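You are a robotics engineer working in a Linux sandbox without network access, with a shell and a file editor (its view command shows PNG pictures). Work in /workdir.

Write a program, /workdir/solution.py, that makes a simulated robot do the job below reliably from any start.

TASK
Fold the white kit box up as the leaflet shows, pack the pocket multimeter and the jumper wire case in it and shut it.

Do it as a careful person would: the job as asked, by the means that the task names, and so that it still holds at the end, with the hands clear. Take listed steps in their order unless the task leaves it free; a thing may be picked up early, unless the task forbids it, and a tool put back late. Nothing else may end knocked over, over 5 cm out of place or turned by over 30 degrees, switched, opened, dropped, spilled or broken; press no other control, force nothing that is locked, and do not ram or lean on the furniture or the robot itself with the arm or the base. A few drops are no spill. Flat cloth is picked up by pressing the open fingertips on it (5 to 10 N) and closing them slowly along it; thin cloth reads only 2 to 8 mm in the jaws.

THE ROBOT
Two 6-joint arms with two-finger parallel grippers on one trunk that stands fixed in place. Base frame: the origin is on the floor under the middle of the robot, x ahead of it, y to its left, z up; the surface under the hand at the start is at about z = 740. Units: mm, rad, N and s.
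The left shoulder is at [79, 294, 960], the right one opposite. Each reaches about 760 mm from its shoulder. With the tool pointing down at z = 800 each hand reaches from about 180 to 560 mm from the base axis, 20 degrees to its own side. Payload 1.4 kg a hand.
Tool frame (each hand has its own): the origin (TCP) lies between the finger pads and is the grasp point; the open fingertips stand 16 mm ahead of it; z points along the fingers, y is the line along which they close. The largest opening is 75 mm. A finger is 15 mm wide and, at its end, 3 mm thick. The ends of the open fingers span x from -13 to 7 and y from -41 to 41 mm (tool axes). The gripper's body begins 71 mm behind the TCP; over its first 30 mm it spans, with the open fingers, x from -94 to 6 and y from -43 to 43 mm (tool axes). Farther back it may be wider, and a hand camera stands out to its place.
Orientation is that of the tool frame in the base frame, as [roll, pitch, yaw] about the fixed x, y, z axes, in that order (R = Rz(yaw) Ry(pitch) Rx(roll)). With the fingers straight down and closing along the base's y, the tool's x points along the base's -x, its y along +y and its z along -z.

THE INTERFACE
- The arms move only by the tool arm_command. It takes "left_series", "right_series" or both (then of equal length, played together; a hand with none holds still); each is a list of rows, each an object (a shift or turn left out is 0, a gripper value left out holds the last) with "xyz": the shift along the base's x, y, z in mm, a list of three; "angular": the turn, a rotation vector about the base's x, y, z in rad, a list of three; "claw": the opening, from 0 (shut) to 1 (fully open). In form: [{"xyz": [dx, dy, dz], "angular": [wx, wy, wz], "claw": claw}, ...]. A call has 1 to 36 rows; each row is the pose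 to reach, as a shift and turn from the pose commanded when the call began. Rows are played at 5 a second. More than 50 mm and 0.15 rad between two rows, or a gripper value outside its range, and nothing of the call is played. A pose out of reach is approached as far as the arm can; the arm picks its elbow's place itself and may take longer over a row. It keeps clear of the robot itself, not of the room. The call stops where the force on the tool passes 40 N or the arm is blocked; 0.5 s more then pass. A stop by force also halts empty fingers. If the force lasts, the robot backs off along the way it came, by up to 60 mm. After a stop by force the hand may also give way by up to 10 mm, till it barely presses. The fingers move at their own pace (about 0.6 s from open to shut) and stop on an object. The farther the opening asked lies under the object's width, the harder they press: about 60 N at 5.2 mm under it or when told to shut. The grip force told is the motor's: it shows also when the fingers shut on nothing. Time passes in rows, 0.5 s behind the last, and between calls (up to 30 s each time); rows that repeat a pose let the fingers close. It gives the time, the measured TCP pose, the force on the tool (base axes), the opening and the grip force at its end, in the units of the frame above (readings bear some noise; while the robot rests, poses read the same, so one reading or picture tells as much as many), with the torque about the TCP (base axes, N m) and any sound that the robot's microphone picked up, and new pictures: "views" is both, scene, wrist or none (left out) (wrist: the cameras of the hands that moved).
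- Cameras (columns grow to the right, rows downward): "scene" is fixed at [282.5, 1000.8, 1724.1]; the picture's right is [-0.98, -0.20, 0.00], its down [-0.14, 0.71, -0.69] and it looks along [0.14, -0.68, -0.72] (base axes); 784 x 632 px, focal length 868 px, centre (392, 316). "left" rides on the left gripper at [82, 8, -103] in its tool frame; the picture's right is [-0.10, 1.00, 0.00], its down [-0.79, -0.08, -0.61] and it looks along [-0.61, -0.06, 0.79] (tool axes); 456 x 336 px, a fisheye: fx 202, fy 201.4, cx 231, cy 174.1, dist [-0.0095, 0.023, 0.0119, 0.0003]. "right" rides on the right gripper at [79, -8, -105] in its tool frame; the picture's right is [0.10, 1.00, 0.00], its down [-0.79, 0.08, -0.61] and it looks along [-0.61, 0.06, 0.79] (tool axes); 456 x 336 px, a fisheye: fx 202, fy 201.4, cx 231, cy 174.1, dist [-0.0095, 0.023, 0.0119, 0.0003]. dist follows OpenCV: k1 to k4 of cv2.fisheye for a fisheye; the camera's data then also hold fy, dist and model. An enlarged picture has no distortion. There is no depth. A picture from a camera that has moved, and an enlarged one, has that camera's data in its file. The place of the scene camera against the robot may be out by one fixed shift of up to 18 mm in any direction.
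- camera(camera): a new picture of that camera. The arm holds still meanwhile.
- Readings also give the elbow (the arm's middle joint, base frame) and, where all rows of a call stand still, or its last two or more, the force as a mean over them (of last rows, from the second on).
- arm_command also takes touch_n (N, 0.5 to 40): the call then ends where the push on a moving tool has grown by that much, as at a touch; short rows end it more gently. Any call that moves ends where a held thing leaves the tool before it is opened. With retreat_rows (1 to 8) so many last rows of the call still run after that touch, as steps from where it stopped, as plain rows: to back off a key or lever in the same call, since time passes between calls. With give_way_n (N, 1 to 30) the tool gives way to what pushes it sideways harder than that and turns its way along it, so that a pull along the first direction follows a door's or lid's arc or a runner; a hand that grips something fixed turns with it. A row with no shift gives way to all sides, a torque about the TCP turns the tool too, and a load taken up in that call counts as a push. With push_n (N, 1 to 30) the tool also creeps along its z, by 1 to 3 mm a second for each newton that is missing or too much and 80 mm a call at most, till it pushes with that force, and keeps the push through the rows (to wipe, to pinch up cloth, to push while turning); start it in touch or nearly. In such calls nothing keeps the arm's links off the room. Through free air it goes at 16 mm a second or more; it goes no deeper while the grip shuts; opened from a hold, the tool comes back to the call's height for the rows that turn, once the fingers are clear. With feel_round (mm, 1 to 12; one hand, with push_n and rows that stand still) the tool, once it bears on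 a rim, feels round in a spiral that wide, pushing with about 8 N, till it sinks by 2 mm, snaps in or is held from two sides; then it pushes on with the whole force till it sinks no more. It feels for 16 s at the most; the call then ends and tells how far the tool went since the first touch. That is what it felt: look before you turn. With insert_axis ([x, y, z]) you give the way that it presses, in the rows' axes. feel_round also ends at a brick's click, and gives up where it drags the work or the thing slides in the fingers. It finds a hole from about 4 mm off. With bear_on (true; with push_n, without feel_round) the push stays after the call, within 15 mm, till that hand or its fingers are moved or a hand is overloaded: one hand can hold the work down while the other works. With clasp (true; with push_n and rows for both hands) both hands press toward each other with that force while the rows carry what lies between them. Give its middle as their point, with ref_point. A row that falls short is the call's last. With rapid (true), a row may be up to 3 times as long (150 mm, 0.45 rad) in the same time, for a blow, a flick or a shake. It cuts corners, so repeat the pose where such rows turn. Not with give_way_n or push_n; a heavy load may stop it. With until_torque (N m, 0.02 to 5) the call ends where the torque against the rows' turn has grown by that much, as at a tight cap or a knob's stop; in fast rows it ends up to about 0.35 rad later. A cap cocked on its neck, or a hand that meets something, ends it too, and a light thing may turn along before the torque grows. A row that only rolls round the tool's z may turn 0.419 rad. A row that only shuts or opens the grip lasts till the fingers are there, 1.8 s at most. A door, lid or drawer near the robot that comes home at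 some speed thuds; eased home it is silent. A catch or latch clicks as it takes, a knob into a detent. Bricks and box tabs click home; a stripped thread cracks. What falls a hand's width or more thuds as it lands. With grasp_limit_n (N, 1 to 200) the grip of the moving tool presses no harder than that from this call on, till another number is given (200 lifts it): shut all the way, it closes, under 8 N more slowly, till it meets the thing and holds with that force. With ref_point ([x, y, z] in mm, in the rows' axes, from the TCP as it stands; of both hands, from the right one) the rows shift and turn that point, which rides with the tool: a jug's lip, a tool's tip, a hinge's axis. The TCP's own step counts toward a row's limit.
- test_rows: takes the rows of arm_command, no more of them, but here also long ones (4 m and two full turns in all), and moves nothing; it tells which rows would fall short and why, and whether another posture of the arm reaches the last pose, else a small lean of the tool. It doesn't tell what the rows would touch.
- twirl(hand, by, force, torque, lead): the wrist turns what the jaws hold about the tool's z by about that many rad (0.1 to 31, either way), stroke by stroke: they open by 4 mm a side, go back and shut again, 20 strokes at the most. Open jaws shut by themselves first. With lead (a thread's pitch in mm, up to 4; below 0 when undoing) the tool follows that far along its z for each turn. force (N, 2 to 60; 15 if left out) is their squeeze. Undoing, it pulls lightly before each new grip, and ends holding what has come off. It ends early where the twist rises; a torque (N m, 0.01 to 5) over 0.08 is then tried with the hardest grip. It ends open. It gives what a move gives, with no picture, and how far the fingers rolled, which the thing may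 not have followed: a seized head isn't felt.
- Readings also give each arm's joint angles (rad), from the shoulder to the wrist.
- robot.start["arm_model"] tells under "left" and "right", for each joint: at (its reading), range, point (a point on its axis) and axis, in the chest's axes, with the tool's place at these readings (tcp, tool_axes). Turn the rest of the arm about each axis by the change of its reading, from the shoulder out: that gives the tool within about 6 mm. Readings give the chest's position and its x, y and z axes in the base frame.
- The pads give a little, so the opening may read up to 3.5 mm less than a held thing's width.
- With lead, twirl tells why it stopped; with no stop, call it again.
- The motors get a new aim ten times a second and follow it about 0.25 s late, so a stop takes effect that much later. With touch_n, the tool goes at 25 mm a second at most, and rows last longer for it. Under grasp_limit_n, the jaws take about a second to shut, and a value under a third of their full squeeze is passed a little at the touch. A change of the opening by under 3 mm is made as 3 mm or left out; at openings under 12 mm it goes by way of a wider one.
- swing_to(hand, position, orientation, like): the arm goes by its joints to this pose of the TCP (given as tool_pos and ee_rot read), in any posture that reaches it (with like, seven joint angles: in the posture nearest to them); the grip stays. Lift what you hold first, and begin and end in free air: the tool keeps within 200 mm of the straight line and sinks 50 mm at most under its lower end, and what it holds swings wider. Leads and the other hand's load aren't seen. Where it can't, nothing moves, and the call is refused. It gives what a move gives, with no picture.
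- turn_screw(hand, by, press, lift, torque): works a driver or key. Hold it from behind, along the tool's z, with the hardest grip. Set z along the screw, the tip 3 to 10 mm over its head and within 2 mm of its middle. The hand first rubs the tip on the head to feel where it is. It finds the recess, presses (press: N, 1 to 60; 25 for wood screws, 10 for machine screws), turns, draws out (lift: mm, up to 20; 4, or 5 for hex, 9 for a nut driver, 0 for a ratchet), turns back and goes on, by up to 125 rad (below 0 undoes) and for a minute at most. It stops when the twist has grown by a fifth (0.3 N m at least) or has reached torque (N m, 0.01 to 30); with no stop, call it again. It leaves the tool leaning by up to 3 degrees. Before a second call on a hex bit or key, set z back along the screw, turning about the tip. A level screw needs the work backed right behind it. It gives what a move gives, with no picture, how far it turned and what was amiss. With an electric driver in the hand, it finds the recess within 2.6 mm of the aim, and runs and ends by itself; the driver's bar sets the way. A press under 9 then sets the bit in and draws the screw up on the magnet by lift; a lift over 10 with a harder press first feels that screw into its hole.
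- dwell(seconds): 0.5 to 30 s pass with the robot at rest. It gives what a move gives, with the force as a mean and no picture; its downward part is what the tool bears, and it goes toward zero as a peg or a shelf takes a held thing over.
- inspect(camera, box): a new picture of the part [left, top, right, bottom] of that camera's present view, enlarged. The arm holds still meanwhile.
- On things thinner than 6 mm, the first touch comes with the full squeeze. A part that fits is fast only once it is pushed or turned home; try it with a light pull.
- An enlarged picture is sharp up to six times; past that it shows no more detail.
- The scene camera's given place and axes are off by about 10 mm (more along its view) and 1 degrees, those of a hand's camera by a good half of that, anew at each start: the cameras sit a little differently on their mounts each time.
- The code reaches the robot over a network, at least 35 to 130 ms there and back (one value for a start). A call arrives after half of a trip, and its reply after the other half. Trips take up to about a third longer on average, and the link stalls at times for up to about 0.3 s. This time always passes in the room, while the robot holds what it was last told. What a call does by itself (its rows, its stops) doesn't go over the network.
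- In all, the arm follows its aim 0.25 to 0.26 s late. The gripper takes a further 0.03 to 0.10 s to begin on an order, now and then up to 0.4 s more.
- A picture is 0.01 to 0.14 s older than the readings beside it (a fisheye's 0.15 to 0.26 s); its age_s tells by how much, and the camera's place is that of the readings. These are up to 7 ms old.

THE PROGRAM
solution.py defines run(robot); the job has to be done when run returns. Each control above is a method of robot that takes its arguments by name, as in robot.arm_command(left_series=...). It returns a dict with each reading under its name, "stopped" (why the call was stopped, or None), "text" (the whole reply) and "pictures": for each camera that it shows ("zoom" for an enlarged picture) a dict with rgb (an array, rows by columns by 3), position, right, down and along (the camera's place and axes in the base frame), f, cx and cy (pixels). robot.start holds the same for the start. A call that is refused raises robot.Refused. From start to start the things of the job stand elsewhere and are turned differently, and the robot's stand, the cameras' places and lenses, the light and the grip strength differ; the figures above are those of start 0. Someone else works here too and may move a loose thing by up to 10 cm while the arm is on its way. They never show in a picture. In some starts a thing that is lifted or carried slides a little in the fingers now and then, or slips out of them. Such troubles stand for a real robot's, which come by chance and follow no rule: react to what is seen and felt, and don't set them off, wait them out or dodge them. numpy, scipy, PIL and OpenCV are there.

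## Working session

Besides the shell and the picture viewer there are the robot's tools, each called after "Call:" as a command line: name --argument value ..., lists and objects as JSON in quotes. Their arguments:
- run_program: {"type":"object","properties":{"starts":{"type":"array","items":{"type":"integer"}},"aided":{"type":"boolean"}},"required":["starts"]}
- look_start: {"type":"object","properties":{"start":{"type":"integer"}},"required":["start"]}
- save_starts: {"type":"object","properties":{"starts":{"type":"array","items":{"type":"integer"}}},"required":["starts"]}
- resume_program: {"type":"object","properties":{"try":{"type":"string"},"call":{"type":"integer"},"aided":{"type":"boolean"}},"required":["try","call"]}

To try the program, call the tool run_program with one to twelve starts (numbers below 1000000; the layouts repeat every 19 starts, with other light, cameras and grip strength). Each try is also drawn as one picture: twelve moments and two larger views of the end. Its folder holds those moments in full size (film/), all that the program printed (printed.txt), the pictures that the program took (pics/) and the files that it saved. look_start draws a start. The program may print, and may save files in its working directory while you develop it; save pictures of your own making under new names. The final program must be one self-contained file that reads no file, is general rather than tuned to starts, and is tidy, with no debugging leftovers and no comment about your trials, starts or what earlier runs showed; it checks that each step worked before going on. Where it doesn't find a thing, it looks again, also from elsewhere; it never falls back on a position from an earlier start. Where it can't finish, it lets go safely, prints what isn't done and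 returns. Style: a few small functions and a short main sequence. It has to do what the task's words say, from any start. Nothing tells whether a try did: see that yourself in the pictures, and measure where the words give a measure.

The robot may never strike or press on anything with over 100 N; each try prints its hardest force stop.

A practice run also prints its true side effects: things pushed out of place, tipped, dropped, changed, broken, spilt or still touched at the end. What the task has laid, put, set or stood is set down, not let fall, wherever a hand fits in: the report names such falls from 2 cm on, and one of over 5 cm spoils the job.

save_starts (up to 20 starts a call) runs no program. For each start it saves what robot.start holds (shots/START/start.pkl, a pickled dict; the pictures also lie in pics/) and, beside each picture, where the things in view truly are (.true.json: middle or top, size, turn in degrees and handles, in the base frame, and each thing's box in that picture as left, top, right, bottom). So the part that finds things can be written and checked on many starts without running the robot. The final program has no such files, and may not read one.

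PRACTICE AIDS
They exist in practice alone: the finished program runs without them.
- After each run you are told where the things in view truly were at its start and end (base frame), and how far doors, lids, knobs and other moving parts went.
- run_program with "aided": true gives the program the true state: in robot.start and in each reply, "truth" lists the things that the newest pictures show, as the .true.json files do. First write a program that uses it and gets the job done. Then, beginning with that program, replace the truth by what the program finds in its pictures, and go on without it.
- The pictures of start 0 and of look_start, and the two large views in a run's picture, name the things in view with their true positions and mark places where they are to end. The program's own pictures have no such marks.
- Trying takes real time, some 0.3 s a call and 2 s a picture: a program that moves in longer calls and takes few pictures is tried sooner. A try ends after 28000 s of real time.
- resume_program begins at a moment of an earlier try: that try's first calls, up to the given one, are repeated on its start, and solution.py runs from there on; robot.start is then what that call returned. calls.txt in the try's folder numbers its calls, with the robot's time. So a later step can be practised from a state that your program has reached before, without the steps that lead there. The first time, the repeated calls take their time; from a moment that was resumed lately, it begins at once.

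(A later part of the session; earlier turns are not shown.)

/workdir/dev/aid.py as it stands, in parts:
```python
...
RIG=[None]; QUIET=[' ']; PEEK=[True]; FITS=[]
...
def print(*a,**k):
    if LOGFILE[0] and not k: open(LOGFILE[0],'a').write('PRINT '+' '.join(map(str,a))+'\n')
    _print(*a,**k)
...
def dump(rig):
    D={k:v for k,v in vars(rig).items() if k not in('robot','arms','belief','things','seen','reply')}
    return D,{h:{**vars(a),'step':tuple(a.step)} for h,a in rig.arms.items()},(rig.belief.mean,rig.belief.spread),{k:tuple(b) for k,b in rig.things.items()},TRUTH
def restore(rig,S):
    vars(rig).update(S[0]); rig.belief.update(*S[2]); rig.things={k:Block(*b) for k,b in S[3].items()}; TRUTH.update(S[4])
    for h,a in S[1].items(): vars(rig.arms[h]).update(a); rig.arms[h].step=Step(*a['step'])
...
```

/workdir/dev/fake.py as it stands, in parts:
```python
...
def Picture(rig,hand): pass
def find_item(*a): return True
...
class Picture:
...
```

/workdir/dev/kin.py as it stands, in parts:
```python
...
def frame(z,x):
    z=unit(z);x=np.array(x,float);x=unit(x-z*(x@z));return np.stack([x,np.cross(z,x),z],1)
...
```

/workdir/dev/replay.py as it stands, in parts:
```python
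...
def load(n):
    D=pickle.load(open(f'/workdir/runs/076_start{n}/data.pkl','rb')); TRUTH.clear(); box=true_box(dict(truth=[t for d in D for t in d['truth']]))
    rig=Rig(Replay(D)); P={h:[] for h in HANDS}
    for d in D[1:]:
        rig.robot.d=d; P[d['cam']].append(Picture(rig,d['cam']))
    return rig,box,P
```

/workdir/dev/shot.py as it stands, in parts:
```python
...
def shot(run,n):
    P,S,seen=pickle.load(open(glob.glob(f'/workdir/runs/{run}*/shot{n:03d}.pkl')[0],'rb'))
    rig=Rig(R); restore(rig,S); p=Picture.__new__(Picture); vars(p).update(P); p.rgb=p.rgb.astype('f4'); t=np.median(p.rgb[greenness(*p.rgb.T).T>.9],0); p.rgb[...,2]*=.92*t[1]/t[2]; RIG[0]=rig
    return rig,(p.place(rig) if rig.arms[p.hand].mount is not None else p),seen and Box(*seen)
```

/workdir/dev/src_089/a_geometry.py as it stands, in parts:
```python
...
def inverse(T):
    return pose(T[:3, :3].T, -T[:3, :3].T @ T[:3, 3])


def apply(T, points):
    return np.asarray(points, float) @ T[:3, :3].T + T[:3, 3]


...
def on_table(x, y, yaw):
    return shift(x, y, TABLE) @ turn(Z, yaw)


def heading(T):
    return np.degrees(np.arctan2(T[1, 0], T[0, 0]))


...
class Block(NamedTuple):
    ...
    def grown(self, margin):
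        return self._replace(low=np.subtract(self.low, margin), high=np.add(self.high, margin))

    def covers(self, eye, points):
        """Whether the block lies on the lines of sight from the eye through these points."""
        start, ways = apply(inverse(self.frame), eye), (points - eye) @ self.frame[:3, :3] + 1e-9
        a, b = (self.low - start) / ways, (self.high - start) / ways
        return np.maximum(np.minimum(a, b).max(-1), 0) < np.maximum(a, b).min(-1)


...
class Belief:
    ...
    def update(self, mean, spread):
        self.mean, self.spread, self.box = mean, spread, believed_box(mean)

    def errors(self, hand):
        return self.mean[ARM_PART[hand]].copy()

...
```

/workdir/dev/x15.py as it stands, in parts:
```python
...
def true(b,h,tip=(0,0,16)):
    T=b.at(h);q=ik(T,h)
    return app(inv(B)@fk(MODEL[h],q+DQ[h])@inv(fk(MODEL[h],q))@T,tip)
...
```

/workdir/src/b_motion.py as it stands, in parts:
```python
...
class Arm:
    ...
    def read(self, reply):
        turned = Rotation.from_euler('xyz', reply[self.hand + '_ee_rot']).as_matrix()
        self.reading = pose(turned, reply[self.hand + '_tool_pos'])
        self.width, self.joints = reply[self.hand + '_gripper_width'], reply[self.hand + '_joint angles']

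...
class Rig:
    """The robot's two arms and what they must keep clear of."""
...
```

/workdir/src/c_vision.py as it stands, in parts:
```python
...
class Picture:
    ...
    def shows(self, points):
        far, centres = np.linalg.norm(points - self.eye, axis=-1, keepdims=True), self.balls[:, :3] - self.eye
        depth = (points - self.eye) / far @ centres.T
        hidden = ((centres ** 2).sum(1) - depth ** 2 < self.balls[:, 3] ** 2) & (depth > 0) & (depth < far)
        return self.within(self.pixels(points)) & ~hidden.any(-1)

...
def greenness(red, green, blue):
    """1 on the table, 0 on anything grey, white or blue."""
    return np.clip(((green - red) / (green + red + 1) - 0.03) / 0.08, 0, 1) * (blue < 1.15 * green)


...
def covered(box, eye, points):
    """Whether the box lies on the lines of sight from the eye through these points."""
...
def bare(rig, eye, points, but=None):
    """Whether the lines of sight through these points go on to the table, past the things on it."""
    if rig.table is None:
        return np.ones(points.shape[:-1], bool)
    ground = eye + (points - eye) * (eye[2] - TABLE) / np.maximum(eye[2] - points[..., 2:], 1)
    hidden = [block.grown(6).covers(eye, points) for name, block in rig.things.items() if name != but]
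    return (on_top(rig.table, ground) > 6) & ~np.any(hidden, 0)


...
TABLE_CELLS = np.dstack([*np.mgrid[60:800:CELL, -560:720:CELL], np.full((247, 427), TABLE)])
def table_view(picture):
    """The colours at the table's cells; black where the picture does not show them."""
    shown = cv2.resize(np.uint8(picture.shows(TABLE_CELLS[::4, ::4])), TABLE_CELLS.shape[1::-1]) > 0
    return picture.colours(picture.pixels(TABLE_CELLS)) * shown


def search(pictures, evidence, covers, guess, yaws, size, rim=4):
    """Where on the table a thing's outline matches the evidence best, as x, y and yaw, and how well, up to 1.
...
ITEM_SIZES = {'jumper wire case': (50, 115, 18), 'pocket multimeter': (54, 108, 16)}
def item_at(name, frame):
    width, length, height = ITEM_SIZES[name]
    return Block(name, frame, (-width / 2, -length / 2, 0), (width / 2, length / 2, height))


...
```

```bash
cd /workdir && awk '/pack jumper/{f=1} f{print}' runs/091_start17/log.txt | sed 's/ e\[[^]]*\]\[[^]]*\]//; s/ rs=9.*lbe=[0-9]*//; s/\[ /[/g' | cut -c1-190 | head -40; ls runs/091_start17/fit0[7-9]*; grep -n "item\|survey" runs/091_start9/log.txt | head -20; grep -n " item\| recog\|plan carry\|STOP\|travel" runs/091_start4/log.txt | tail -32 | cut -c1-120
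```

```text
[1743.2] #71 pack jumper wire case 174/178s1 173/178s0 > 380,60,0.4 | d8,1,0.3 rbe=87 lbe=87 l=1
 plan shut the lid 30 90 0 -90 25 21.3 jumper wire case
 look 72 118/122s1 379,60,0.4 l=1
 [1755.5] horn r [-8.7 -66.9 41. ][-8.7 -66.9 41. ] w0.0 F[-1 2 0] t[0 0 0 0 0 0] | d8,2,0.3 lbe=87 l=1
 look 73 162/165s1 379,59,0.3 l=1
 [1771.7] over l [-7.1 2.4 123.5][-7.1 2.4 123.5] w0.0 F[1 10 19] t | d8,2,0.5 ls=88 lbe=87 bw=91 l=43 llw=76
STOP 1777.4 row 3 (left hand): the force on the tool passed its limit at 40  [] 3/4 q [29 38 99 32 72 27] dq [ 4  10   5 -14   4   1] gap 91 F [-2  2  2]
 [1781.7] pressed l [-14.2 0.2 117.2][-14.2 0.2 117.2] w0.0 F[-1 17 34] t | d8,1,0.5 ls=88 lbe=87 wt=73 iw=106 bw=91 l=43 llw=72
STOP 1782.7 row 2 (left hand): the force on the tool passed its limit at 42  [] 2/3 q [29 39 99 30 71 27] dq [ 4  11   5 -18   4   2] gap 97 F [-1  1  2]
STOP 1786.6 row 13 (left hand): the force on the tool passed its limit at 42 [] 13/13 q [29 39 99 28 70 27] dq [ 4  11   5 -20   4   2] gap 100 F [0 1 3]
STOP 1790.6 row 13 (left hand): the force on the tool passed its limit at 42 [] 13/13 q [29 39 99 29 70 27] dq [ 4  11   4 -21   5   2] gap 100 F [0 0 2]
STOP 1794.6 row 13 (left hand): the force on the tool passed its limit at 42 [] 13/13 q [29 39 99 29 70 27] dq [ 4  11   4 -23   6   1] gap 101 F [0 0 2]
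PRINT Trying again, as the left hand is held up.
 plan look z[0.0,-0.0,-1.0]x[-0.0,1.0,-0.0] 25.0 strain
 box [405.  -74.    7.3] 0.19
 plan look z[-0.0,0.5,-0.87]x[0.0,-0.87,-0.5] 25.0 strain
 box [414.  -29.   15.3] 0.18
PRINT Stopped, as the box is not to be seen. Not done: shutting it
runs/091_start17/fit071.jpg
runs/091_start17/fit072.jpg
runs/091_start17/fit073.jpg
runs/091_start17/fit074.jpg
runs/091_start17/fit075.jpg
5: item jumper wire case [ 630. -167.   84.] 0.4
6: item pocket multimeter [ 453. -341.  -58.] 0.7
8: item jumper wire case [ 633. -167.   82.] 0.4
10: item jumper wire case [ 642. -167.   85.] 0.4
12: item jumper wire case [ 627. -167.   80.] 0.4
14: item jumper wire case [ 639. -167.   84.] 0.4
16: item jumper wire case [ 642. -167.   82.] 0.4
229: item jumper wire case [ 717. -134.  -37.] 0.4
231: item jumper wire case [ 720. -131.  -37.] 0.4
233: item jumper wire case [ 711. -134.  -37.] 0.4
235: item jumper wire case [ 717. -137.  -36.] 0.5
237: plan carry the jumper wire case @341,60,-3 1 45 0 -12 10.8 pocket multimeter
238: item jumper wire case [ 723. -128.  -36.] 0.4
243: item jumper wire case [  60. -560.   54.] 0.0
245: item jumper wire case [ 717. -134.  -37.] 0.4
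247: item jumper wire case [ 723. -131.  -39.] 0.4
249: item jumper wire case [ 711. -134.  -37.] 0.4
251: item jumper wire case [ 720. -134.  -37.] 0.5
253: plan carry the jumper wire case @341,60,-3 1 45 -25 -6 7.7 inner wall
254: item jumper wire case [ 723. -125.  -33.] 0.4
259: item jumper wire case [  60. -560.   53.] 0.0
261: item jumper wire case [ 717. -134.  -37.] 0.4
263: item jumper wire case [ 720. -131.  -37.] 0.4
265: item jumper wire case [ 711. -134.  -37.] 0.4
267: item jumper wire case [ 717. -137.  -37.] 0.5
269: plan carry the jumper wire case @341,60,-3 1 45 0 -12 11.4 pocket multimeter
270: item jumper wire case [ 723. -128.  -37.] 0.4
275: item jumper wire case [  60. -560.   53.] 0.0
277: item jumper wire case [ 717. -134.  -37.] 0.4
279: item jumper wire case [ 720. -131.  -37.] 0.4
281: item jumper wire case [ 711. -134.  -37.] 0.4
283: item jumper wire case [ 717. -137.  -35.] 0.5
285: plan carry the jumper wire case @341,60,-3 1 45 0 -12 11.2 pocket multimeter
286: item jumper wire case [ 723. -125.  -33.] 0.4
291: item jumper wire case [  60. -560.   55.] 0.0
293: item jumper wire case [ 717. -134.  -37.] 0.4
295: item jumper wire case [ 720. -131.  -37.] 0.4
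297: item jumper wire case [ 711. -134.  -37.] 0.4
299: item jumper wire case [ 717. -137.  -36.] 0.5
```

```bash
cd /workdir && cat dev/shot.py; ls runs/091_start9/shot*; grep -h "truly\|leaflet" runs/091_start9/log.txt runs/091_start4/log.txt | head -5; grep -n "" runs/091_start4/log.txt | sed -n '1,9p;222,246p' | cut -c1-130
```

```text
exec(open('/workdir/dev/aid.py').read())
START=pickle.load(open('/workdir/shots/15/start.pkl','rb'))
class R: start=START
def shot(run,n):
    P,S,seen=pickle.load(open(glob.glob(f'/workdir/runs/{run}*/shot{n:03d}.pkl')[0],'rb'))
    rig=Rig(R); restore(rig,S); p=Picture.__new__(Picture); vars(p).update(P); p.rgb=p.rgb.astype('f4'); t=np.median(p.rgb[greenness(*p.rgb.T).T>.9],0); p.rgb[...,2]*=.92*t[1]/t[2]; RIG[0]=rig
    return rig,(p.place(rig) if rig.arms[p.hand].mount is not None else p),seen and Box(*seen)
runs/091_start9/shot001.pkl
runs/091_start9/shot002.pkl
runs/091_start9/shot003.pkl
runs/091_start9/shot004.pkl
runs/091_start9/shot005.pkl
runs/091_start9/shot006.pkl
runs/091_start9/shot007.pkl
runs/091_start9/shot008.pkl
runs/091_start9/shot009.pkl
runs/091_start9/shot010.pkl
runs/091_start9/shot011.pkl
runs/091_start9/shot012.pkl
runs/091_start9/shot013.pkl
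runs/091_start9/shot014.pkl
runs/091_start9/shot015.pkl
 leaflet [675. 133.   6.] 0.5
 leaflet [705. 208.  -5.] 0.6
1: mount left 1.1 [-0.3 -0.1  0.4  0.2  1.  -0.8]
2: mount right 1.7 [ 0.6  0.7  0.8 -0.3 -0.3 -1. ]
3: box [513. 115.  25.] 0.34
4: leaflet [705. 208.  -5.] 0.6
5: item jumper wire case [ 723. -131.  -40.] 0.6
6: item pocket multimeter [ 459. -311.  -25.] 0.7
7:[50.5] #10 survey 200/220s1 200/220s0 220/226s2 225/247s2 127/141s2 156/166s1 195/212s2 194/232s1 230/246s1 172/173s1 192/209s1 
8: plan raise the left side left 0 0 1 25.0 strain
9: look 11 110/119s1 493,103,21.7  | d-1,-1,0.0 
222: item jumper wire case [ 723. -125.  -34.] 0.4
223:PRINT Trying again, as the jumper wire case is not where it was.
224: plan look z[0.01,0.26,-0.97]x[-0.05,-0.96,-0.26] 21.3 joints
225:plan look z[0.0,0.0,-1.0]x[-0.05,-1.0,-0.0] -33.6 joints
226: plan look z[0.01,0.26,-0.97]x[-0.05,-0.96,-0.26] 25.0 strain
227: item jumper wire case [  60. -560.   53.] 0.0
228: plan look z[0.0,0.0,-1.0]x[-0.05,-1.0,-0.0] 25.0 strain
229: item jumper wire case [ 717. -134.  -37.] 0.4
230: plan look z[0.16,0.2,-0.97]x[-0.59,-0.76,-0.26] 25.0 strain
231: item jumper wire case [ 720. -131.  -37.] 0.4
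232: plan look z[0.0,0.0,-1.0]x[-0.05,-1.0,-0.0] 25.0 strain
233: item jumper wire case [ 711. -134.  -37.] 0.4
234: plan look z[0.0,0.0,-1.0]x[-0.05,-1.0,-0.0] 25.0 strain
235: item jumper wire case [ 717. -137.  -36.] 0.5
236:[1625.1] #73 pack jumper wire case 128/161s0 127/160s0 > 383,54,-2.7 | d-1,-2,-0.3 rbe=88 wt=79 l=3
237: plan carry the jumper wire case @341,60,-3 1 45 0 -12 10.8 pocket multimeter
238: item jumper wire case [ 723. -128.  -36.] 0.4
239:PRINT Trying again, as the jumper wire case is not where it was.
240: plan look z[0.01,0.26,-0.97]x[-0.05,-0.96,-0.26] 21.0 joints
241:plan look z[0.0,0.0,-1.0]x[-0.05,-1.0,-0.0] -33.6 joints
242: plan look z[0.01,0.26,-0.97]x[-0.05,-0.96,-0.26] 25.0 strain
243: item jumper wire case [  60. -560.   54.] 0.0
244: plan look z[0.0,0.0,-1.0]x[-0.05,-1.0,-0.0] 25.0 strain
245: item jumper wire case [ 717. -134.  -37.] 0.4
246: plan look z[0.16,0.2,-0.97]x[-0.59,-0.76,-0.26] 25.0 strain
```

```bash
cd /workdir && cat > /tmp/v.py <<'E'
exec(open('/workdir/dev/shot.py').read())
name='jumper wire case'; ims=[]
for run,n in (('091_start9',12),('091_start9',15),('091_start4',75),('091_start4',74)):
    rig,p,_=shot(run,n)
    red, green, blue = table_view(p)
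    bluish = cv2.blur(np.float32((blue > 1.15 * green) & (blue > 1.35 * red)), (35,) * 2) > 0.01
    shown = (green > 0) & bare(rig, p.eye, TABLE_CELLS, name) & ~covered(rig.box, p.eye, TABLE_CELLS)
    ev=np.float32(1 - 2 * greenness(red, green, blue)) * shown * bluish
    a=np.dstack([blue,green,red])[130:,60:200]; b=np.dstack([ev*127+127]*3)[130:,60:200]
    im=cv2.resize(np.vstack([a[::-1,::-1],b[::-1,::-1]]).astype('u1'),(400,668),interpolation=cv2.INTER_NEAREST)
    ims.append(np.vstack([cv2.resize(p.rgb[...,::-1].astype('u1'),(400,295)),im]))
    print(np.round(rig.table).astype(int).tolist())
cv2.imwrite('m.png',np.hstack(ims))
E
python /tmp/v.py
```

```text
[[798, 718], [252, 718], [228, 409], [213, -50], [213, -89], [222, -365], [234, -434], [279, -440], [402, -446], [780, -449], [798, -449]]
[[798, 718], [252, 718], [228, 409], [213, -50], [213, -89], [222, -365], [234, -434], [279, -440], [402, -446], [780, -449], [798, -449]]
[[798, 718], [255, 718], [252, 709], [252, 700], [294, -434], [306, -437], [417, -440], [528, -440], [756, -431], [798, -428]]
[[798, 718], [255, 718], [252, 709], [252, 700], [294, -434], [306, -437], [417, -440], [528, -440], [756, -431], [798, -428]]
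```

View /workdir/m.png

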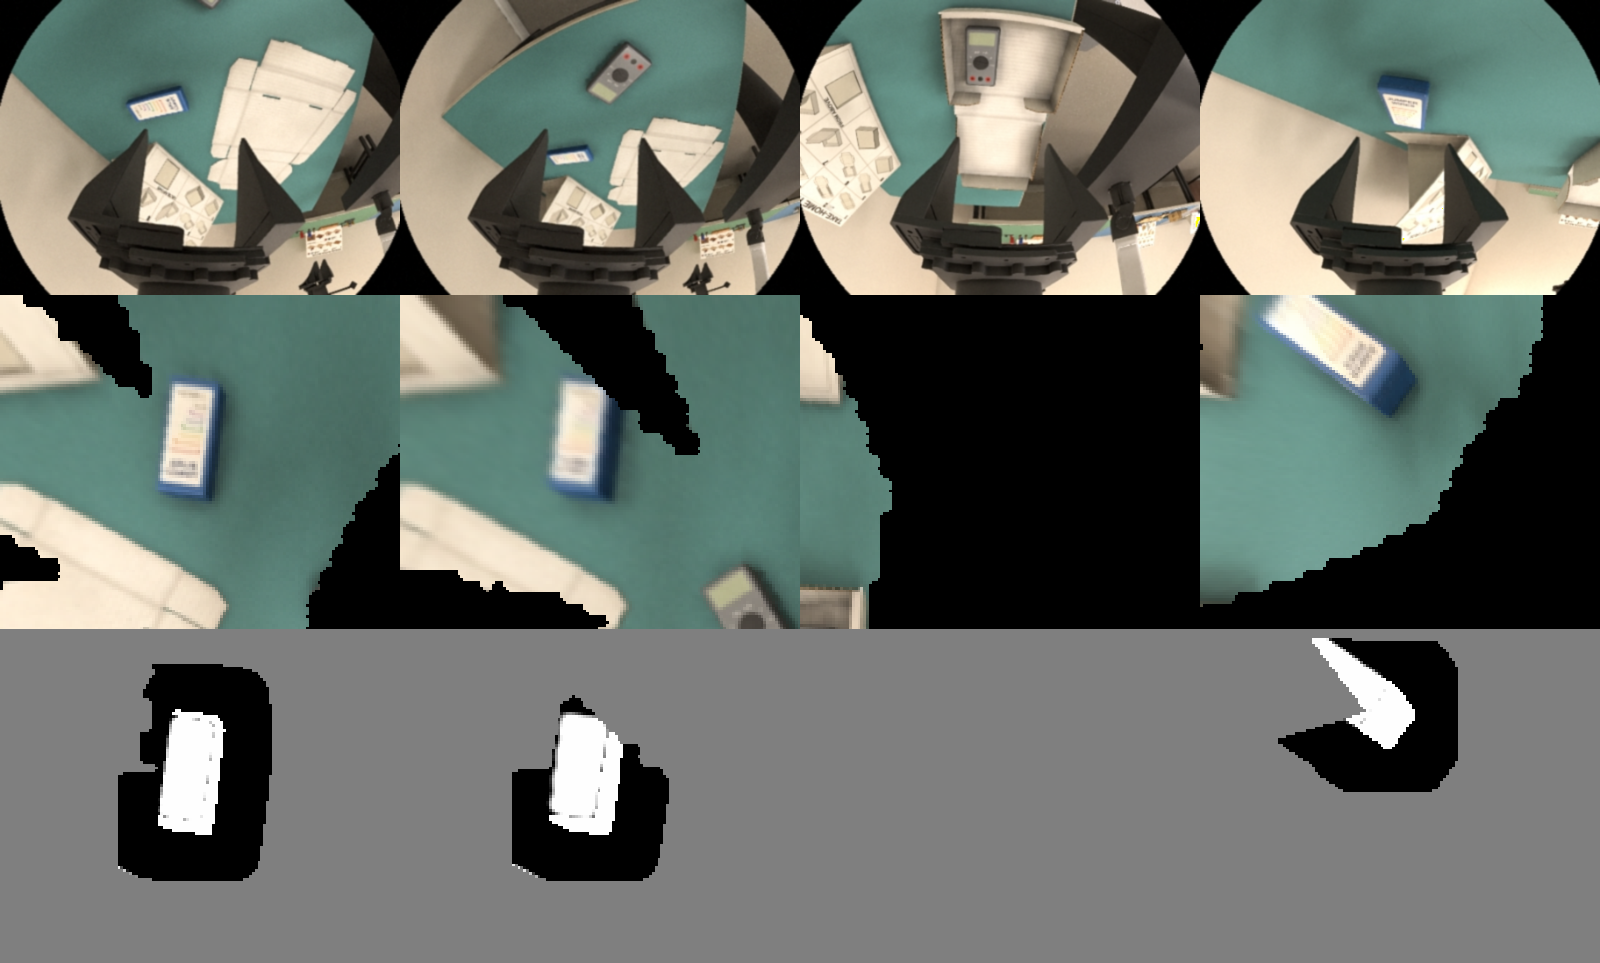

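```bash
cd /workdir && cat > /tmp/v.py <<'E'
exec(open('/workdir/dev/shot.py').read())
QUIET.clear()
name='jumper wire case'; ims=[]
for run,n,pl in (('091_start9',12,(642,-167,85)),('091_start9',15,(642,-167,82)),('091_start9',9,(630,-167,84)),('091_start9',11,(633,-167,82))):
    rig,p,_=shot(run,n)
    find_item(rig,name,[p])
    red, green, blue = table_view(p)
    m=item_at(name,on_table(*pl)).covers(p.eye,TABLE_CELLS)
    a=np.dstack([blue,green,red]).astype('u1'); a[cv2.morphologyEx(np.uint8(m),cv2.MORPH_GRADIENT,np.ones((2,2)))>0]=(0,0,255)
    ims.append(cv2.resize(a[160:230,100:170][::-1,::-1],(400,400),interpolation=cv2.INTER_NEAREST)); print(p.eye, rig.belief.errors('right'))
cv2.imwrite('m.png',np.hstack(ims))
import json
for s in (9,4,15,3):
  for f in glob.glob(f'shots/{s}/**/*scene*.true.json',recursive=True):
    print(s,[(t['name'],t.get('size'),t.get('centre') or t.get('middle')) for t in json.load(open(f)) if 'box' not in t['name']])
E
python /tmp/v.py
```

```text
 item jumper wire case [ 642. -167.   85.] 0.4
[ 477.8 -319.4 1009.5] [-0.   0.   0.  -0.  -0.1 -0.  -9.1 -0.7 -5.3 -0.  -0. ]
 item jumper wire case [ 642. -167.   82.] 0.4
[ 417.1 -470.5 1007.7] [-0.   0.   0.  -0.  -0.1 -0.  -9.1 -0.7 -5.3 -0.  -0. ]Traceback (most recent call last):
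  File "/tmp/v.py", line 6, in <module>
    find_item(rig,name,[p])
    ~~~~~~~~~^^^^^^^^^^^^^^
  File "/workdir/src/c_vision.py", line 316, in find_item
    red, green, blue = table_view(picture.place(rig))
                                  ~~~~~~~~~~~~~^^^^^
  File "/workdir/src/c_vision.py", line 29, in place
    self.frame = T @ rig.arms[hand].mount
                 ~~^~~~~~~~~~~~~~~~~~~~~~
ValueError: matmul: Input operand 1 does not have enough dimensions (has 0, gufunc core with signature (n?,k),(k,m?)->(n?,m?) requires 1)
```

View /workdir/m.png

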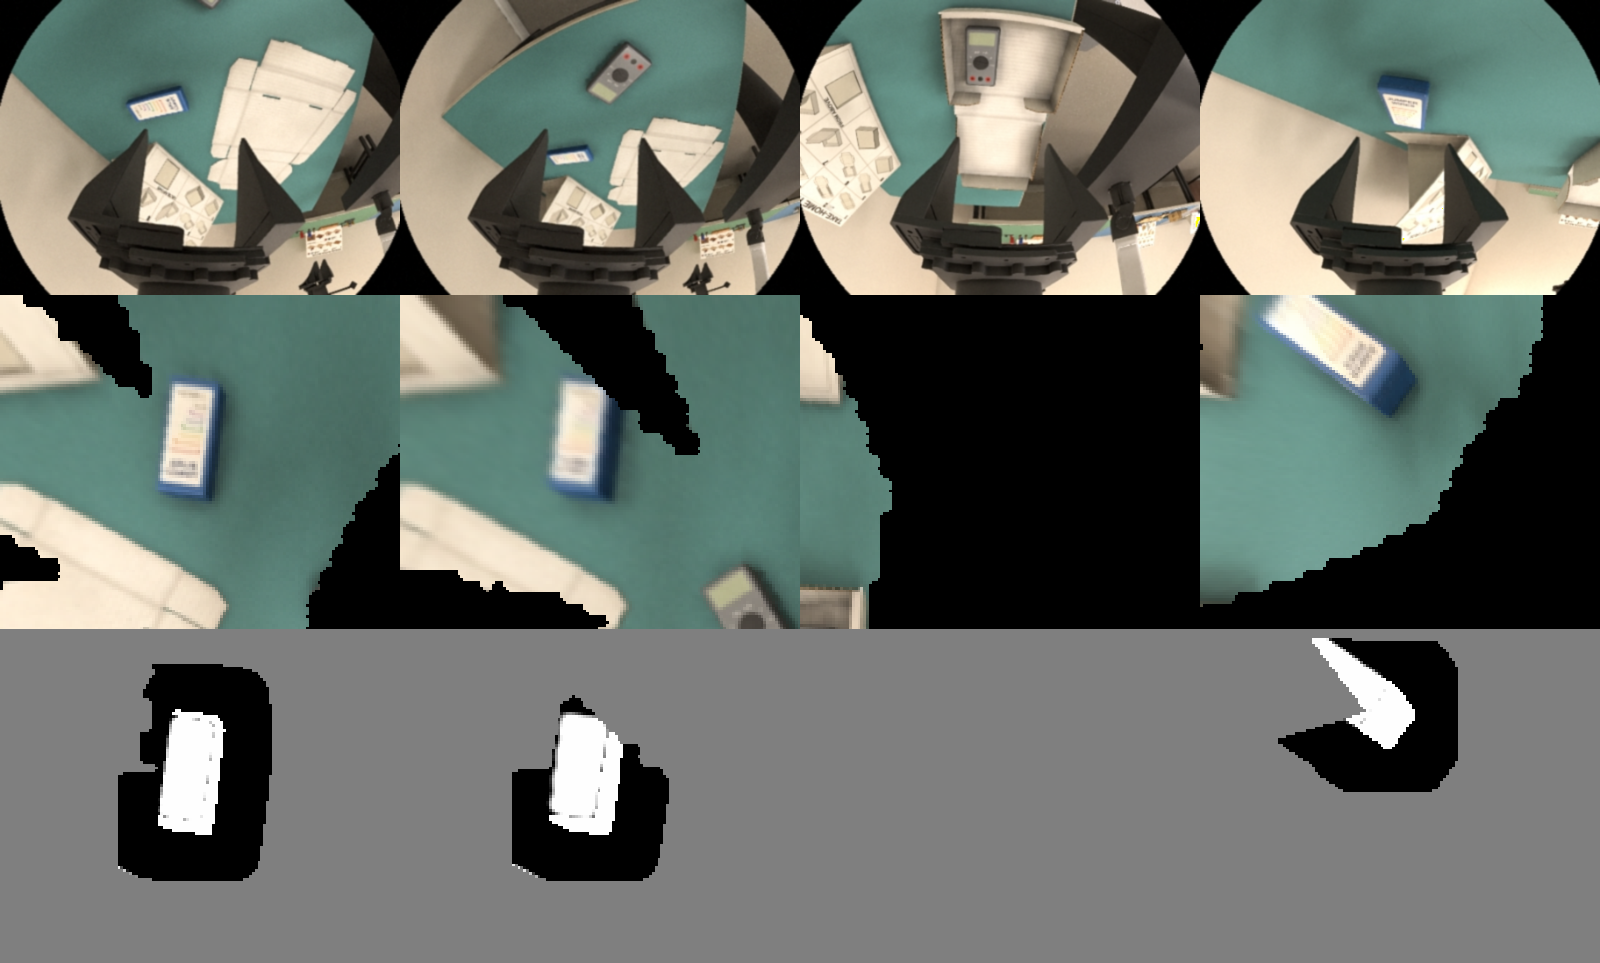

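```bash
cd /workdir && sed -i "s/('091_start9',9,(630,-167,84)),//" /tmp/v.py && python /tmp/v.py; ls shots
```

```text
 item jumper wire case [ 642. -167.   85.] 0.4
[ 477.8 -319.4 1009.5] [-0.   0.   0.  -0.  -0.1 -0.  -9.1 -0.7 -5.3 -0.  -0. ]
 item jumper wire case [ 642. -167.   82.] 0.4
[ 417.1 -470.5 1007.7] [-0.   0.   0.  -0.  -0.1 -0.  -9.1 -0.7 -5.3 -0.  -0. ]
 item jumper wire case [ 633. -167.   82.] 0.4
[ 392.1 -305.4 1034.4] [-0.   0.   0.  -0.  -0.1 -0.  -9.1 -0.7 -5.3 -0.  -0. ]
0
1
10
11
12
13
14
15
16
17
18
2
3
4
5
6
7
8
9Traceback (most recent call last):
  File "/tmp/v.py", line 15, in <module>
    print(s,[(t['name'],t.get('size'),t.get('centre') or t.get('middle')) for t in json.load(open(f)) if 'box' not in t['name']])
                                                                                                                      ~^^^^^^^^
TypeError: string indices must be integers, not 'str'
```

View /workdir/m.png

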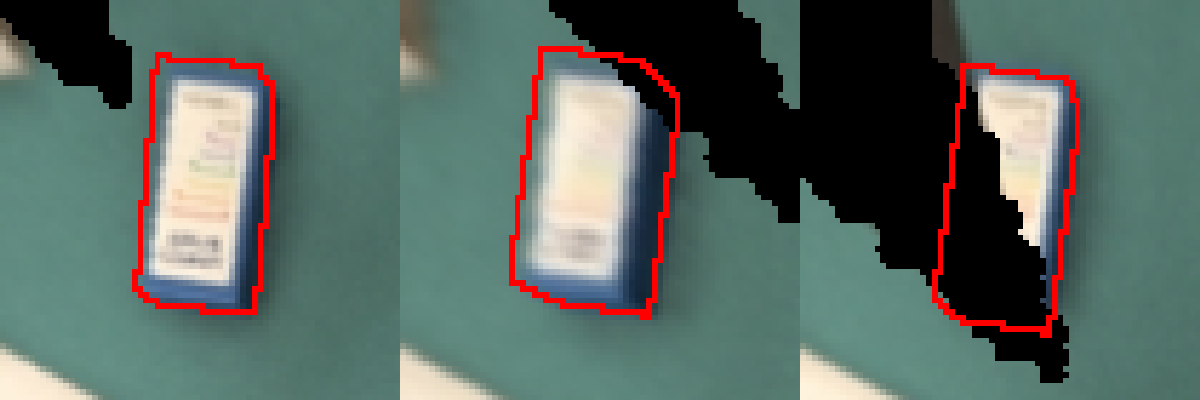

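```bash
cd /workdir && python - <<'E'
import json,glob
for s in range(19):
  f=glob.glob(f'shots/{s}/**/*scene*.true.json',recursive=True)[0]; d=json.load(open(f))
  L=[v for v in d.values() if isinstance(v,list)][0]
  print(s,[(t['name'][:6],t.get('size'),t.get('centre') or t.get('middle'),t.get('yaw')) for t in L if 'box' not in t['name']])
E
grep -h " item " runs/091*/log.txt | awk '{print $2,$NF}' | sort | uniq -c; grep -H " taken " runs/091*/log.txt | sed 's/.*start\([0-9]*\).* w\([0-9.]*\) .*/\1:\2/' | tr '\n' ' '
```

```text
0 [('pocket', [54.0, 108.0, 23.0], [308.0, -149.0, 751.0], 38.0), ('jumper', [50.0, 115.0, 18.0], [461.0, -93.0, 749.0], -78.0)]
1 [('pocket', [54.0, 108.0, 23.0], [323.0, -246.0, 751.0], -104.0), ('jumper', [50.0, 115.0, 18.0], [484.0, -216.0, 749.0], -145.0)]
2 [('pocket', [54.0, 108.0, 23.0], [252.0, -182.0, 751.0], -140.0), ('jumper', [50.0, 115.0, 18.0], [410.0, -170.0, 749.0], -52.0)]
3 [('pocket', [54.0, 108.0, 23.0], [415.0, -128.0, 751.0], -148.0), ('jumper', [50.0, 115.0, 18.0], [549.0, -12.0, 749.0], 157.0)]
4 [('pocket', [54.0, 108.0, 23.0], [454.0, -315.0, 751.0], 154.0), ('jumper', [50.0, 115.0, 18.0], [720.0, -138.0, 749.0], 144.0)]
5 [('pocket', [54.0, 108.0, 23.0], [419.0, -316.0, 751.0], -54.0), ('jumper', [50.0, 115.0, 18.0], [489.0, -167.0, 749.0], -86.0)]
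6 [('pocket', [54.0, 108.0, 23.0], [552.0, -140.0, 751.0], 7.0), ('jumper', [50.0, 115.0, 18.0], [320.0, -125.0, 749.0], -85.0)]
7 [('pocket', [54.0, 108.0, 23.0], [248.0, -201.0, 751.0], -151.0), ('jumper', [50.0, 115.0, 18.0], [556.0, -142.0, 749.0], 11.0)]
8 [('pocket', [54.0, 108.0, 23.0], [262.0, -174.0, 751.0], -84.0), ('jumper', [50.0, 115.0, 18.0], [541.0, -139.0, 749.0], 62.0)]
9 [('pocket', [54.0, 108.0, 23.0], [461.0, -344.0, 751.0], -59.0), ('jumper', [50.0, 115.0, 18.0], [648.0, -174.0, 749.0], 82.0)]
10 [('pocket', [54.0, 108.0, 23.0], [384.0, -183.0, 751.0], -14.0), ('jumper', [50.0, 115.0, 18.0], [508.0, -180.0, 749.0], -176.0)]
11 [('pocket', [54.0, 108.0, 23.0], [320.0, -214.0, 751.0], 155.0), ('jumper', [50.0, 115.0, 18.0], [519.0, -261.0, 749.0], -142.0)]
12 [('pocket', [54.0, 108.0, 23.0], [362.0, -304.0, 751.0], 4.0), ('jumper', [50.0, 115.0, 18.0], [537.0, -260.0, 749.0], -156.0)]
13 [('pocket', [54.0, 108.0, 23.0], [447.0, -311.0, 751.0], 134.0), ('jumper', [50.0, 115.0, 18.0], [578.0, -216.0, 749.0], 90.0)]
14 [('pocket', [54.0, 108.0, 23.0], [340.0, -173.0, 751.0], 18.0), ('jumper', [50.0, 115.0, 18.0], [517.0, -74.0, 749.0], -178.0), ('leafle', [420.0, 193.0, 265.0], [614.0, 230.0, 873.0], -97.0)]
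15 [('pocket', [54.0, 108.0, 23.0], [339.0, -268.0, 751.0], -165.0), ('jumper', [50.0, 115.0, 18.0], [467.0, -211.0, 749.0], 131.0)]
16 [('pocket', [54.0, 108.0, 23.0], [347.0, -291.0, 751.0], -169.0), ('jumper', [50.0, 115.0, 18.0], [559.0, -181.0, 749.0], 60.0)]
17 [('pocket', [54.0, 108.0, 23.0], [457.0, -237.0, 751.0], 149.0), ('jumper', [50.0, 115.0, 18.0], [509.0, -82.0, 749.0], -50.0)]
18 [('pocket', [54.0, 108.0, 23.0], [352.0, -264.0, 751.0], -126.0), ('jumper', [50.0, 115.0, 18.0], [526.0, -334.0, 749.0], 82.0)]
      7 jumper 0.0
     32 jumper 0.4
     19 jumper 0.5
     30 jumper 0.6
      1 jumper 0.7
      2 pocket 0.5
     20 pocket 0.6
     10 pocket 0.7
      1 pocket 0.8
10:49.5 10:53.6 10:53.6 10:49.4 11:53.5 11:53.5 11:49.3 13:53.6 13:49.3 14:49.8 14:53.6 14:53.6 17:49.4 17:53.6 17:49.2 18:53.6 18:49.5 3:49.6 3:53.8 4:53.6 5:49.5 5:53.6 5:49.5 7:49.2 7:53.8 7:49.5 8:49.5 8:53.6 8:53.6 8:49.5 
```

```bash
cd /workdir && for s in 7 8 10; do echo == $s; grep -B5 -A7 "PRINT.*\(where it was\|missed\)" runs/091_start$s/log.txt | grep -v "plan look" | sed 's/ e\[[^]]*\]\[[^]]*\]//; s/ rs=9.*lbe=[0-9]*//; s/\[ /[/g; s/ [0-9]*\/[0-9]*s[0-9]*//g' | cut -c1-130; done; grep -B12 -A3 "slipped" runs/091_start14/log.txt | grep -v "plan look" | sed 's/ e\[[^]]*\]\[[^]]*\]//; s/\[ /[/g; s/ [0-9]*\/[0-9]*s[0-9]*//g' | cut -c1-130
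```

```text
== 7
[1481.4] #59 pack pocket multimeter > 381,55,-1.6 | d-5,0,-0.1 lbe=87 wt=77
 plan carry the jumper wire case @339,60,-2 1 0 0 0 11.8 pocket multimeter
 recognise jumper wire case 62 None
 item jumper wire case [381. -269.    2.] 0.4
PRINT Trying again, as the jumper wire case is not where it was.
 recognise jumper wire case 62 None
 item jumper wire case [381. -266.    0.] 0.6
[1500.0] #62 pack jumper wire case > 381,55,-1.6 | d-5,-0,-0.2 lbe=87 wt=77
 plan carry the jumper wire case @339,61,-2 1 0 0 0 11.5 pocket multimeter
 recognise jumper wire case 62 None
 item jumper wire case [384. -269.    0.] 0.5
PRINT Trying again, as the jumper wire case is not where it was.
 recognise jumper wire case 62 None
 item jumper wire case [381. -266.   -1.] 0.5
[1514.6] #65 pack jumper wire case > 381,55,-1.5 | d-5,-0,-0.2 wt=77 lfp=74
 plan carry the jumper wire case @339,61,-2 1 0 0 0 11.6 pocket multimeter
 recognise jumper wire case 62 None
 item jumper wire case [381. -269.    0.] 0.6
PRINT Trying again, as the jaws missed the jumper wire case.
 recognise jumper wire case 62 None
 item jumper wire case [324. -257.   -2.] 0.5
[1541.2] #68 pack jumper wire case > 381,55,-1.6 | d-5,-0,-0.2 wt=77 l=2 lfp=74
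 plan carry the jumper wire case @339,61,-2 1 0 0 0 11.7 pocket multimeter
 recognise jumper wire case 62 None
== 8
[1496.5] #63 pack pocket multimeter > 378,55,-1.1 | d-9,1,0.0 rfe=90 rbe=87 wt=81 iw=98
 plan carry the jumper wire case @336,59,-1 1 0 0 0 13.2 pocket multimeter
 recognise jumper wire case 62 None
 item jumper wire case [381. -266.    3.] 0.4
PRINT Trying again, as the jumper wire case is not where it was.
 recognise jumper wire case 62 None
 item jumper wire case [381. -269.    3.] 0.6
[1514.3] #66 pack jumper wire case > 377,56,-0.8 | d-8,0,-0.1 rfe=90 wt=81 iw=98
 plan carry the jumper wire case @335,60,-1 1 0 0 0 14.1 pocket multimeter
 recognise jumper wire case 62 None
 item jumper wire case [381. -263.    1.] 0.5
PRINT Trying again, as the jumper wire case is not where it was.
 recognise jumper wire case 62 None
 item jumper wire case [384. -269.    0.] 0.6
[1528.6] #69 pack jumper wire case > 377,56,-0.9 | d-8,-0,-0.1 rfe=90 wt=81 iw=98
 plan carry the jumper wire case @335,61,-1 1 0 0 0 13.9 pocket multimeter
 recognise jumper wire case 62 None
== 10
[1513.8] #63 pack pocket multimeter > 377,55,-1.6 | d6,1,0.3 rfe=90
 plan carry the jumper wire case @335,60,-2 1 0 0 0 15.1 pocket multimeter
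 recognise jumper wire case 62 None
 item jumper wire case [324. -302.  -90.] 0.6
PRINT Trying again, as the jaws missed the jumper wire case.
 recognise jumper wire case 62 None
 item jumper wire case [414. -284.  -93.] 0.5
 recognise jumper wire case 62 None
 item jumper wire case [ 60. -560.   -0.] 0.0
 [238.4] carried r [-107.5 -416.9 20.1][-89. -462.9 19.8] w49.6 F[1 0 1] t | d1,1,-0.1 
 recognise jumper wire case 89 @-1,0,90
 slid [0. 0. 0.] [0. 0. 0.]
 [244.1] down r [-108.3 -416.7 1.3][-89.7 -462.7 1. ] w49.6 F[-2 0 3] t[0 0 0 0 0 0] | d1,1,-0.1 
 recognise jumper wire case 62 None
 item jumper wire case [396. -281.  135.] 0.6
[251.3] #17 aside jumper wire case  > 314,159,23.0 | d1,1,-0.1 
 plan carry the pocket multimeter @320,-220,-45 1 0 0 0 25.0 strain
 item pocket multimeter [339. -176.   18.] 0.6
 [264.3] taken r [-136. -323.6 3.5][-82.6 -328.2 3.4] w53.6 F[1 0 0] t[0 0 0 0 0 0] | d1,1,-0.1 
STOP 267.3 row 6 (right hand): the held thing left the tool; the commanded  [] 6/16 q [28  22 122  35  88 -58] dq [-1  0  0  0  0 
PRINT Trying again, as the pocket multimeter slipped out.
 recognise pocket multimeter 62 None
```

```bash
cd /workdir && nproc && python - <<'E'
import sys; sys.path.insert(0,'dev'); from ed import *
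sub(A,'''        """Whether the block lies on the lines of sight from the eye through these points."""
        start, ways = apply(inverse(self.frame), eye), (points - eye) @ self.frame[:3, :3] + 1e-9
        a, b = (self.low - start) / ways, (self.high - start) / ways
        return np.maximum(np.minimum(a, b).max(-1), 0) < np.maximum(a, b).min(-1)''','''        """Whether the block lies between the eye and these points."""
        start, ways = apply(inverse(self.frame), eye), (points - eye) @ self.frame[:3, :3] + 1e-9
        a, b = (self.low - start) / ways, (self.high - start) / ways
        return np.maximum(np.minimum(a, b).max(-1), 0) < np.minimum(np.maximum(a, b).min(-1), 1)''')
sub(V,"block.grown(6).covers(eye, points) for","block.grown(6).covers(eye, ground) for")
E
cat > /tmp/v.py <<'E'
exec(open('/workdir/dev/shot.py').read())
import multiprocessing as mp
def one(a):
    run,n=a
    P=pickle.load(open(f'/workdir/runs/{run}/shot{n:03d}.pkl','rb'))[0]
    if P['hand']!='right': return []
    rig,p,_=shot(run+'/',n) if 0 else shot2(run,n)
    out=[]
    for name in ITEM_SIZES:
        if name not in rig.things: rig.things[name]=item_at(name,on_table(642,-167,84))
        it=rig.things[name]; pts=apply(it.frame,np.mgrid[-1:1:3j,-1:1:5j,1:2].reshape(3,-1).T*it.high)
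        vis=p.shows(pts).mean() if it.frame[2,3]<741 else -1
        is_case=name[0]=='j'
        red, green, blue = table_view(p.place(rig))
        bluish = cv2.blur(np.float32((blue > 1.15 * green) & (blue > 1.35 * red)), (35 if is_case else 21,) * 2) > 0.01
        shown = (green > 0) & bare(rig, p.eye, TABLE_CELLS, name) & ~covered(rig.box, p.eye, TABLE_CELLS)
        ev=[np.float32(1 - 2 * greenness(red, green, blue)) * shown * (bluish == is_case)]
        r=[]
        for g in ((0,-1.5,-2.5) if is_case else (0,-1)):
            place=*it.frame[:2,3],heading(it.frame)
            for turns in (range(-90, 90, 10), range(-8, 9, 2), range(-2, 3)):
                place, match = search([p], ev, lambda frame, eye, points: item_at(name, frame).grown(g).covers(eye, points), place, place[2] + np.array(turns), 110, rim=3)
            r+=[match,np.hypot(*(it.frame[:2,3]-place[:2]))]
        out.append((name[0],run[9:],n,vis,*r))
    return out
def shot2(run,n):
    P,S,seen=pickle.load(open(f'/workdir/runs/{run}/shot{n:03d}.pkl','rb'))
    rig=Rig(R); restore(rig,S); p=Picture.__new__(Picture); vars(p).update(P); p.rgb=p.rgb.astype('f4'); RIG[0]=rig
    return rig,p.place(rig),None
jobs=[(os.path.basename(os.path.dirname(f)),int(f[-7:-4])) for f in sorted(glob.glob('/workdir/runs/091_*/shot*.pkl')) if int(f[-7:-4])>10]
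cv2.setNumThreads(1)
with mp.Pool() as pool: res=sum(pool.map(one,jobs,4),[])
pickle.dump(res,open('/tmp/res.pkl','wb'))
E
time OMP_NUM_THREADS=1 python /tmp/v.py; python - <<'E'
import pickle,numpy as np
np.set_printoptions(precision=2,suppress=True,linewidth=200)
res=pickle.load(open('/tmp/res.pkl','rb'))
for k in 'jp':
    R=[r for r in res if r[0]==k]; A=np.array([r[3:] for r in R])
    for c in range(1,A.shape[1],2):
        good=(A[:,0]>.9)&(A[:,c+1]<15); bad=A[:,c+1]>25; part=(A[:,0]<=.9)&(A[:,c+1]<=25)
        print(k,c,'good',good.sum(),np.percentile(A[good,c],(0,5,25,50,100)),'partial',np.percentile(A[part,c],(25,50,75,100)),'far',bad.sum(),np.sort(A[bad,c])[::-1][:22])
    print([(r[1],r[2],round(r[3],1),round(r[4],2),round(r[5])) for r in R if r[5]>25 and r[4]>.3])
E
```

```text
2
Still running in the background as job /tmp/bash_jobs.1000/d8ba403710d2 (pid 13626).
```

```bash
cd /workdir; ls runs/091_*/shot*.pkl | wc -l; cat /tmp/bash_jobs.1000/d8ba403710d2/stdout /tmp/bash_jobs.1000/d8ba403710d2/stderr | tail; top -bn1 | head -12
```

```text
817
2
top - 16:44:27 up 14:06,  0 users,  load average: 2.02, 1.76, 1.00
Tasks: 85 total, 3 running, 82 sleep, 0 d-sleep, 0 stopped, 0 zombie
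%Cpu(s): 95.3 us,  2.3 sy,  0.0 ni,  0.0 id,  0.0 wa,  0.0 hi,  0.0 si,  2.3 st 
MiB Mem :   3984.7 total,   3061.7 free,    517.6 used,    654.2 buff/cache     
MiB Swap:      0.0 total,      0.0 free,      0.0 used.   3467.2 avail Mem 

  PID USER      PR  NI    VIRT    RES    SHR S  %CPU  %MEM     TIME+ COMMAND
13632 agent     20   0  419332 104512  21088 R  97.2   2.6   9:24.89 python3.13
13633 agent     20   0  419332 104512  21088 R  92.3   2.6   9:29.62 python3.13
 6976 root      20   0       0      0      0 I   4.9   0.0   1:31.40 kdamond.0
    1 root      10 -10   67776  14840   9996 S   0.0   0.4   2:28.82 process_a+
    2 root      20   0       0      0      0 S   0.0   0.0   0:00.01 kthreadd
```

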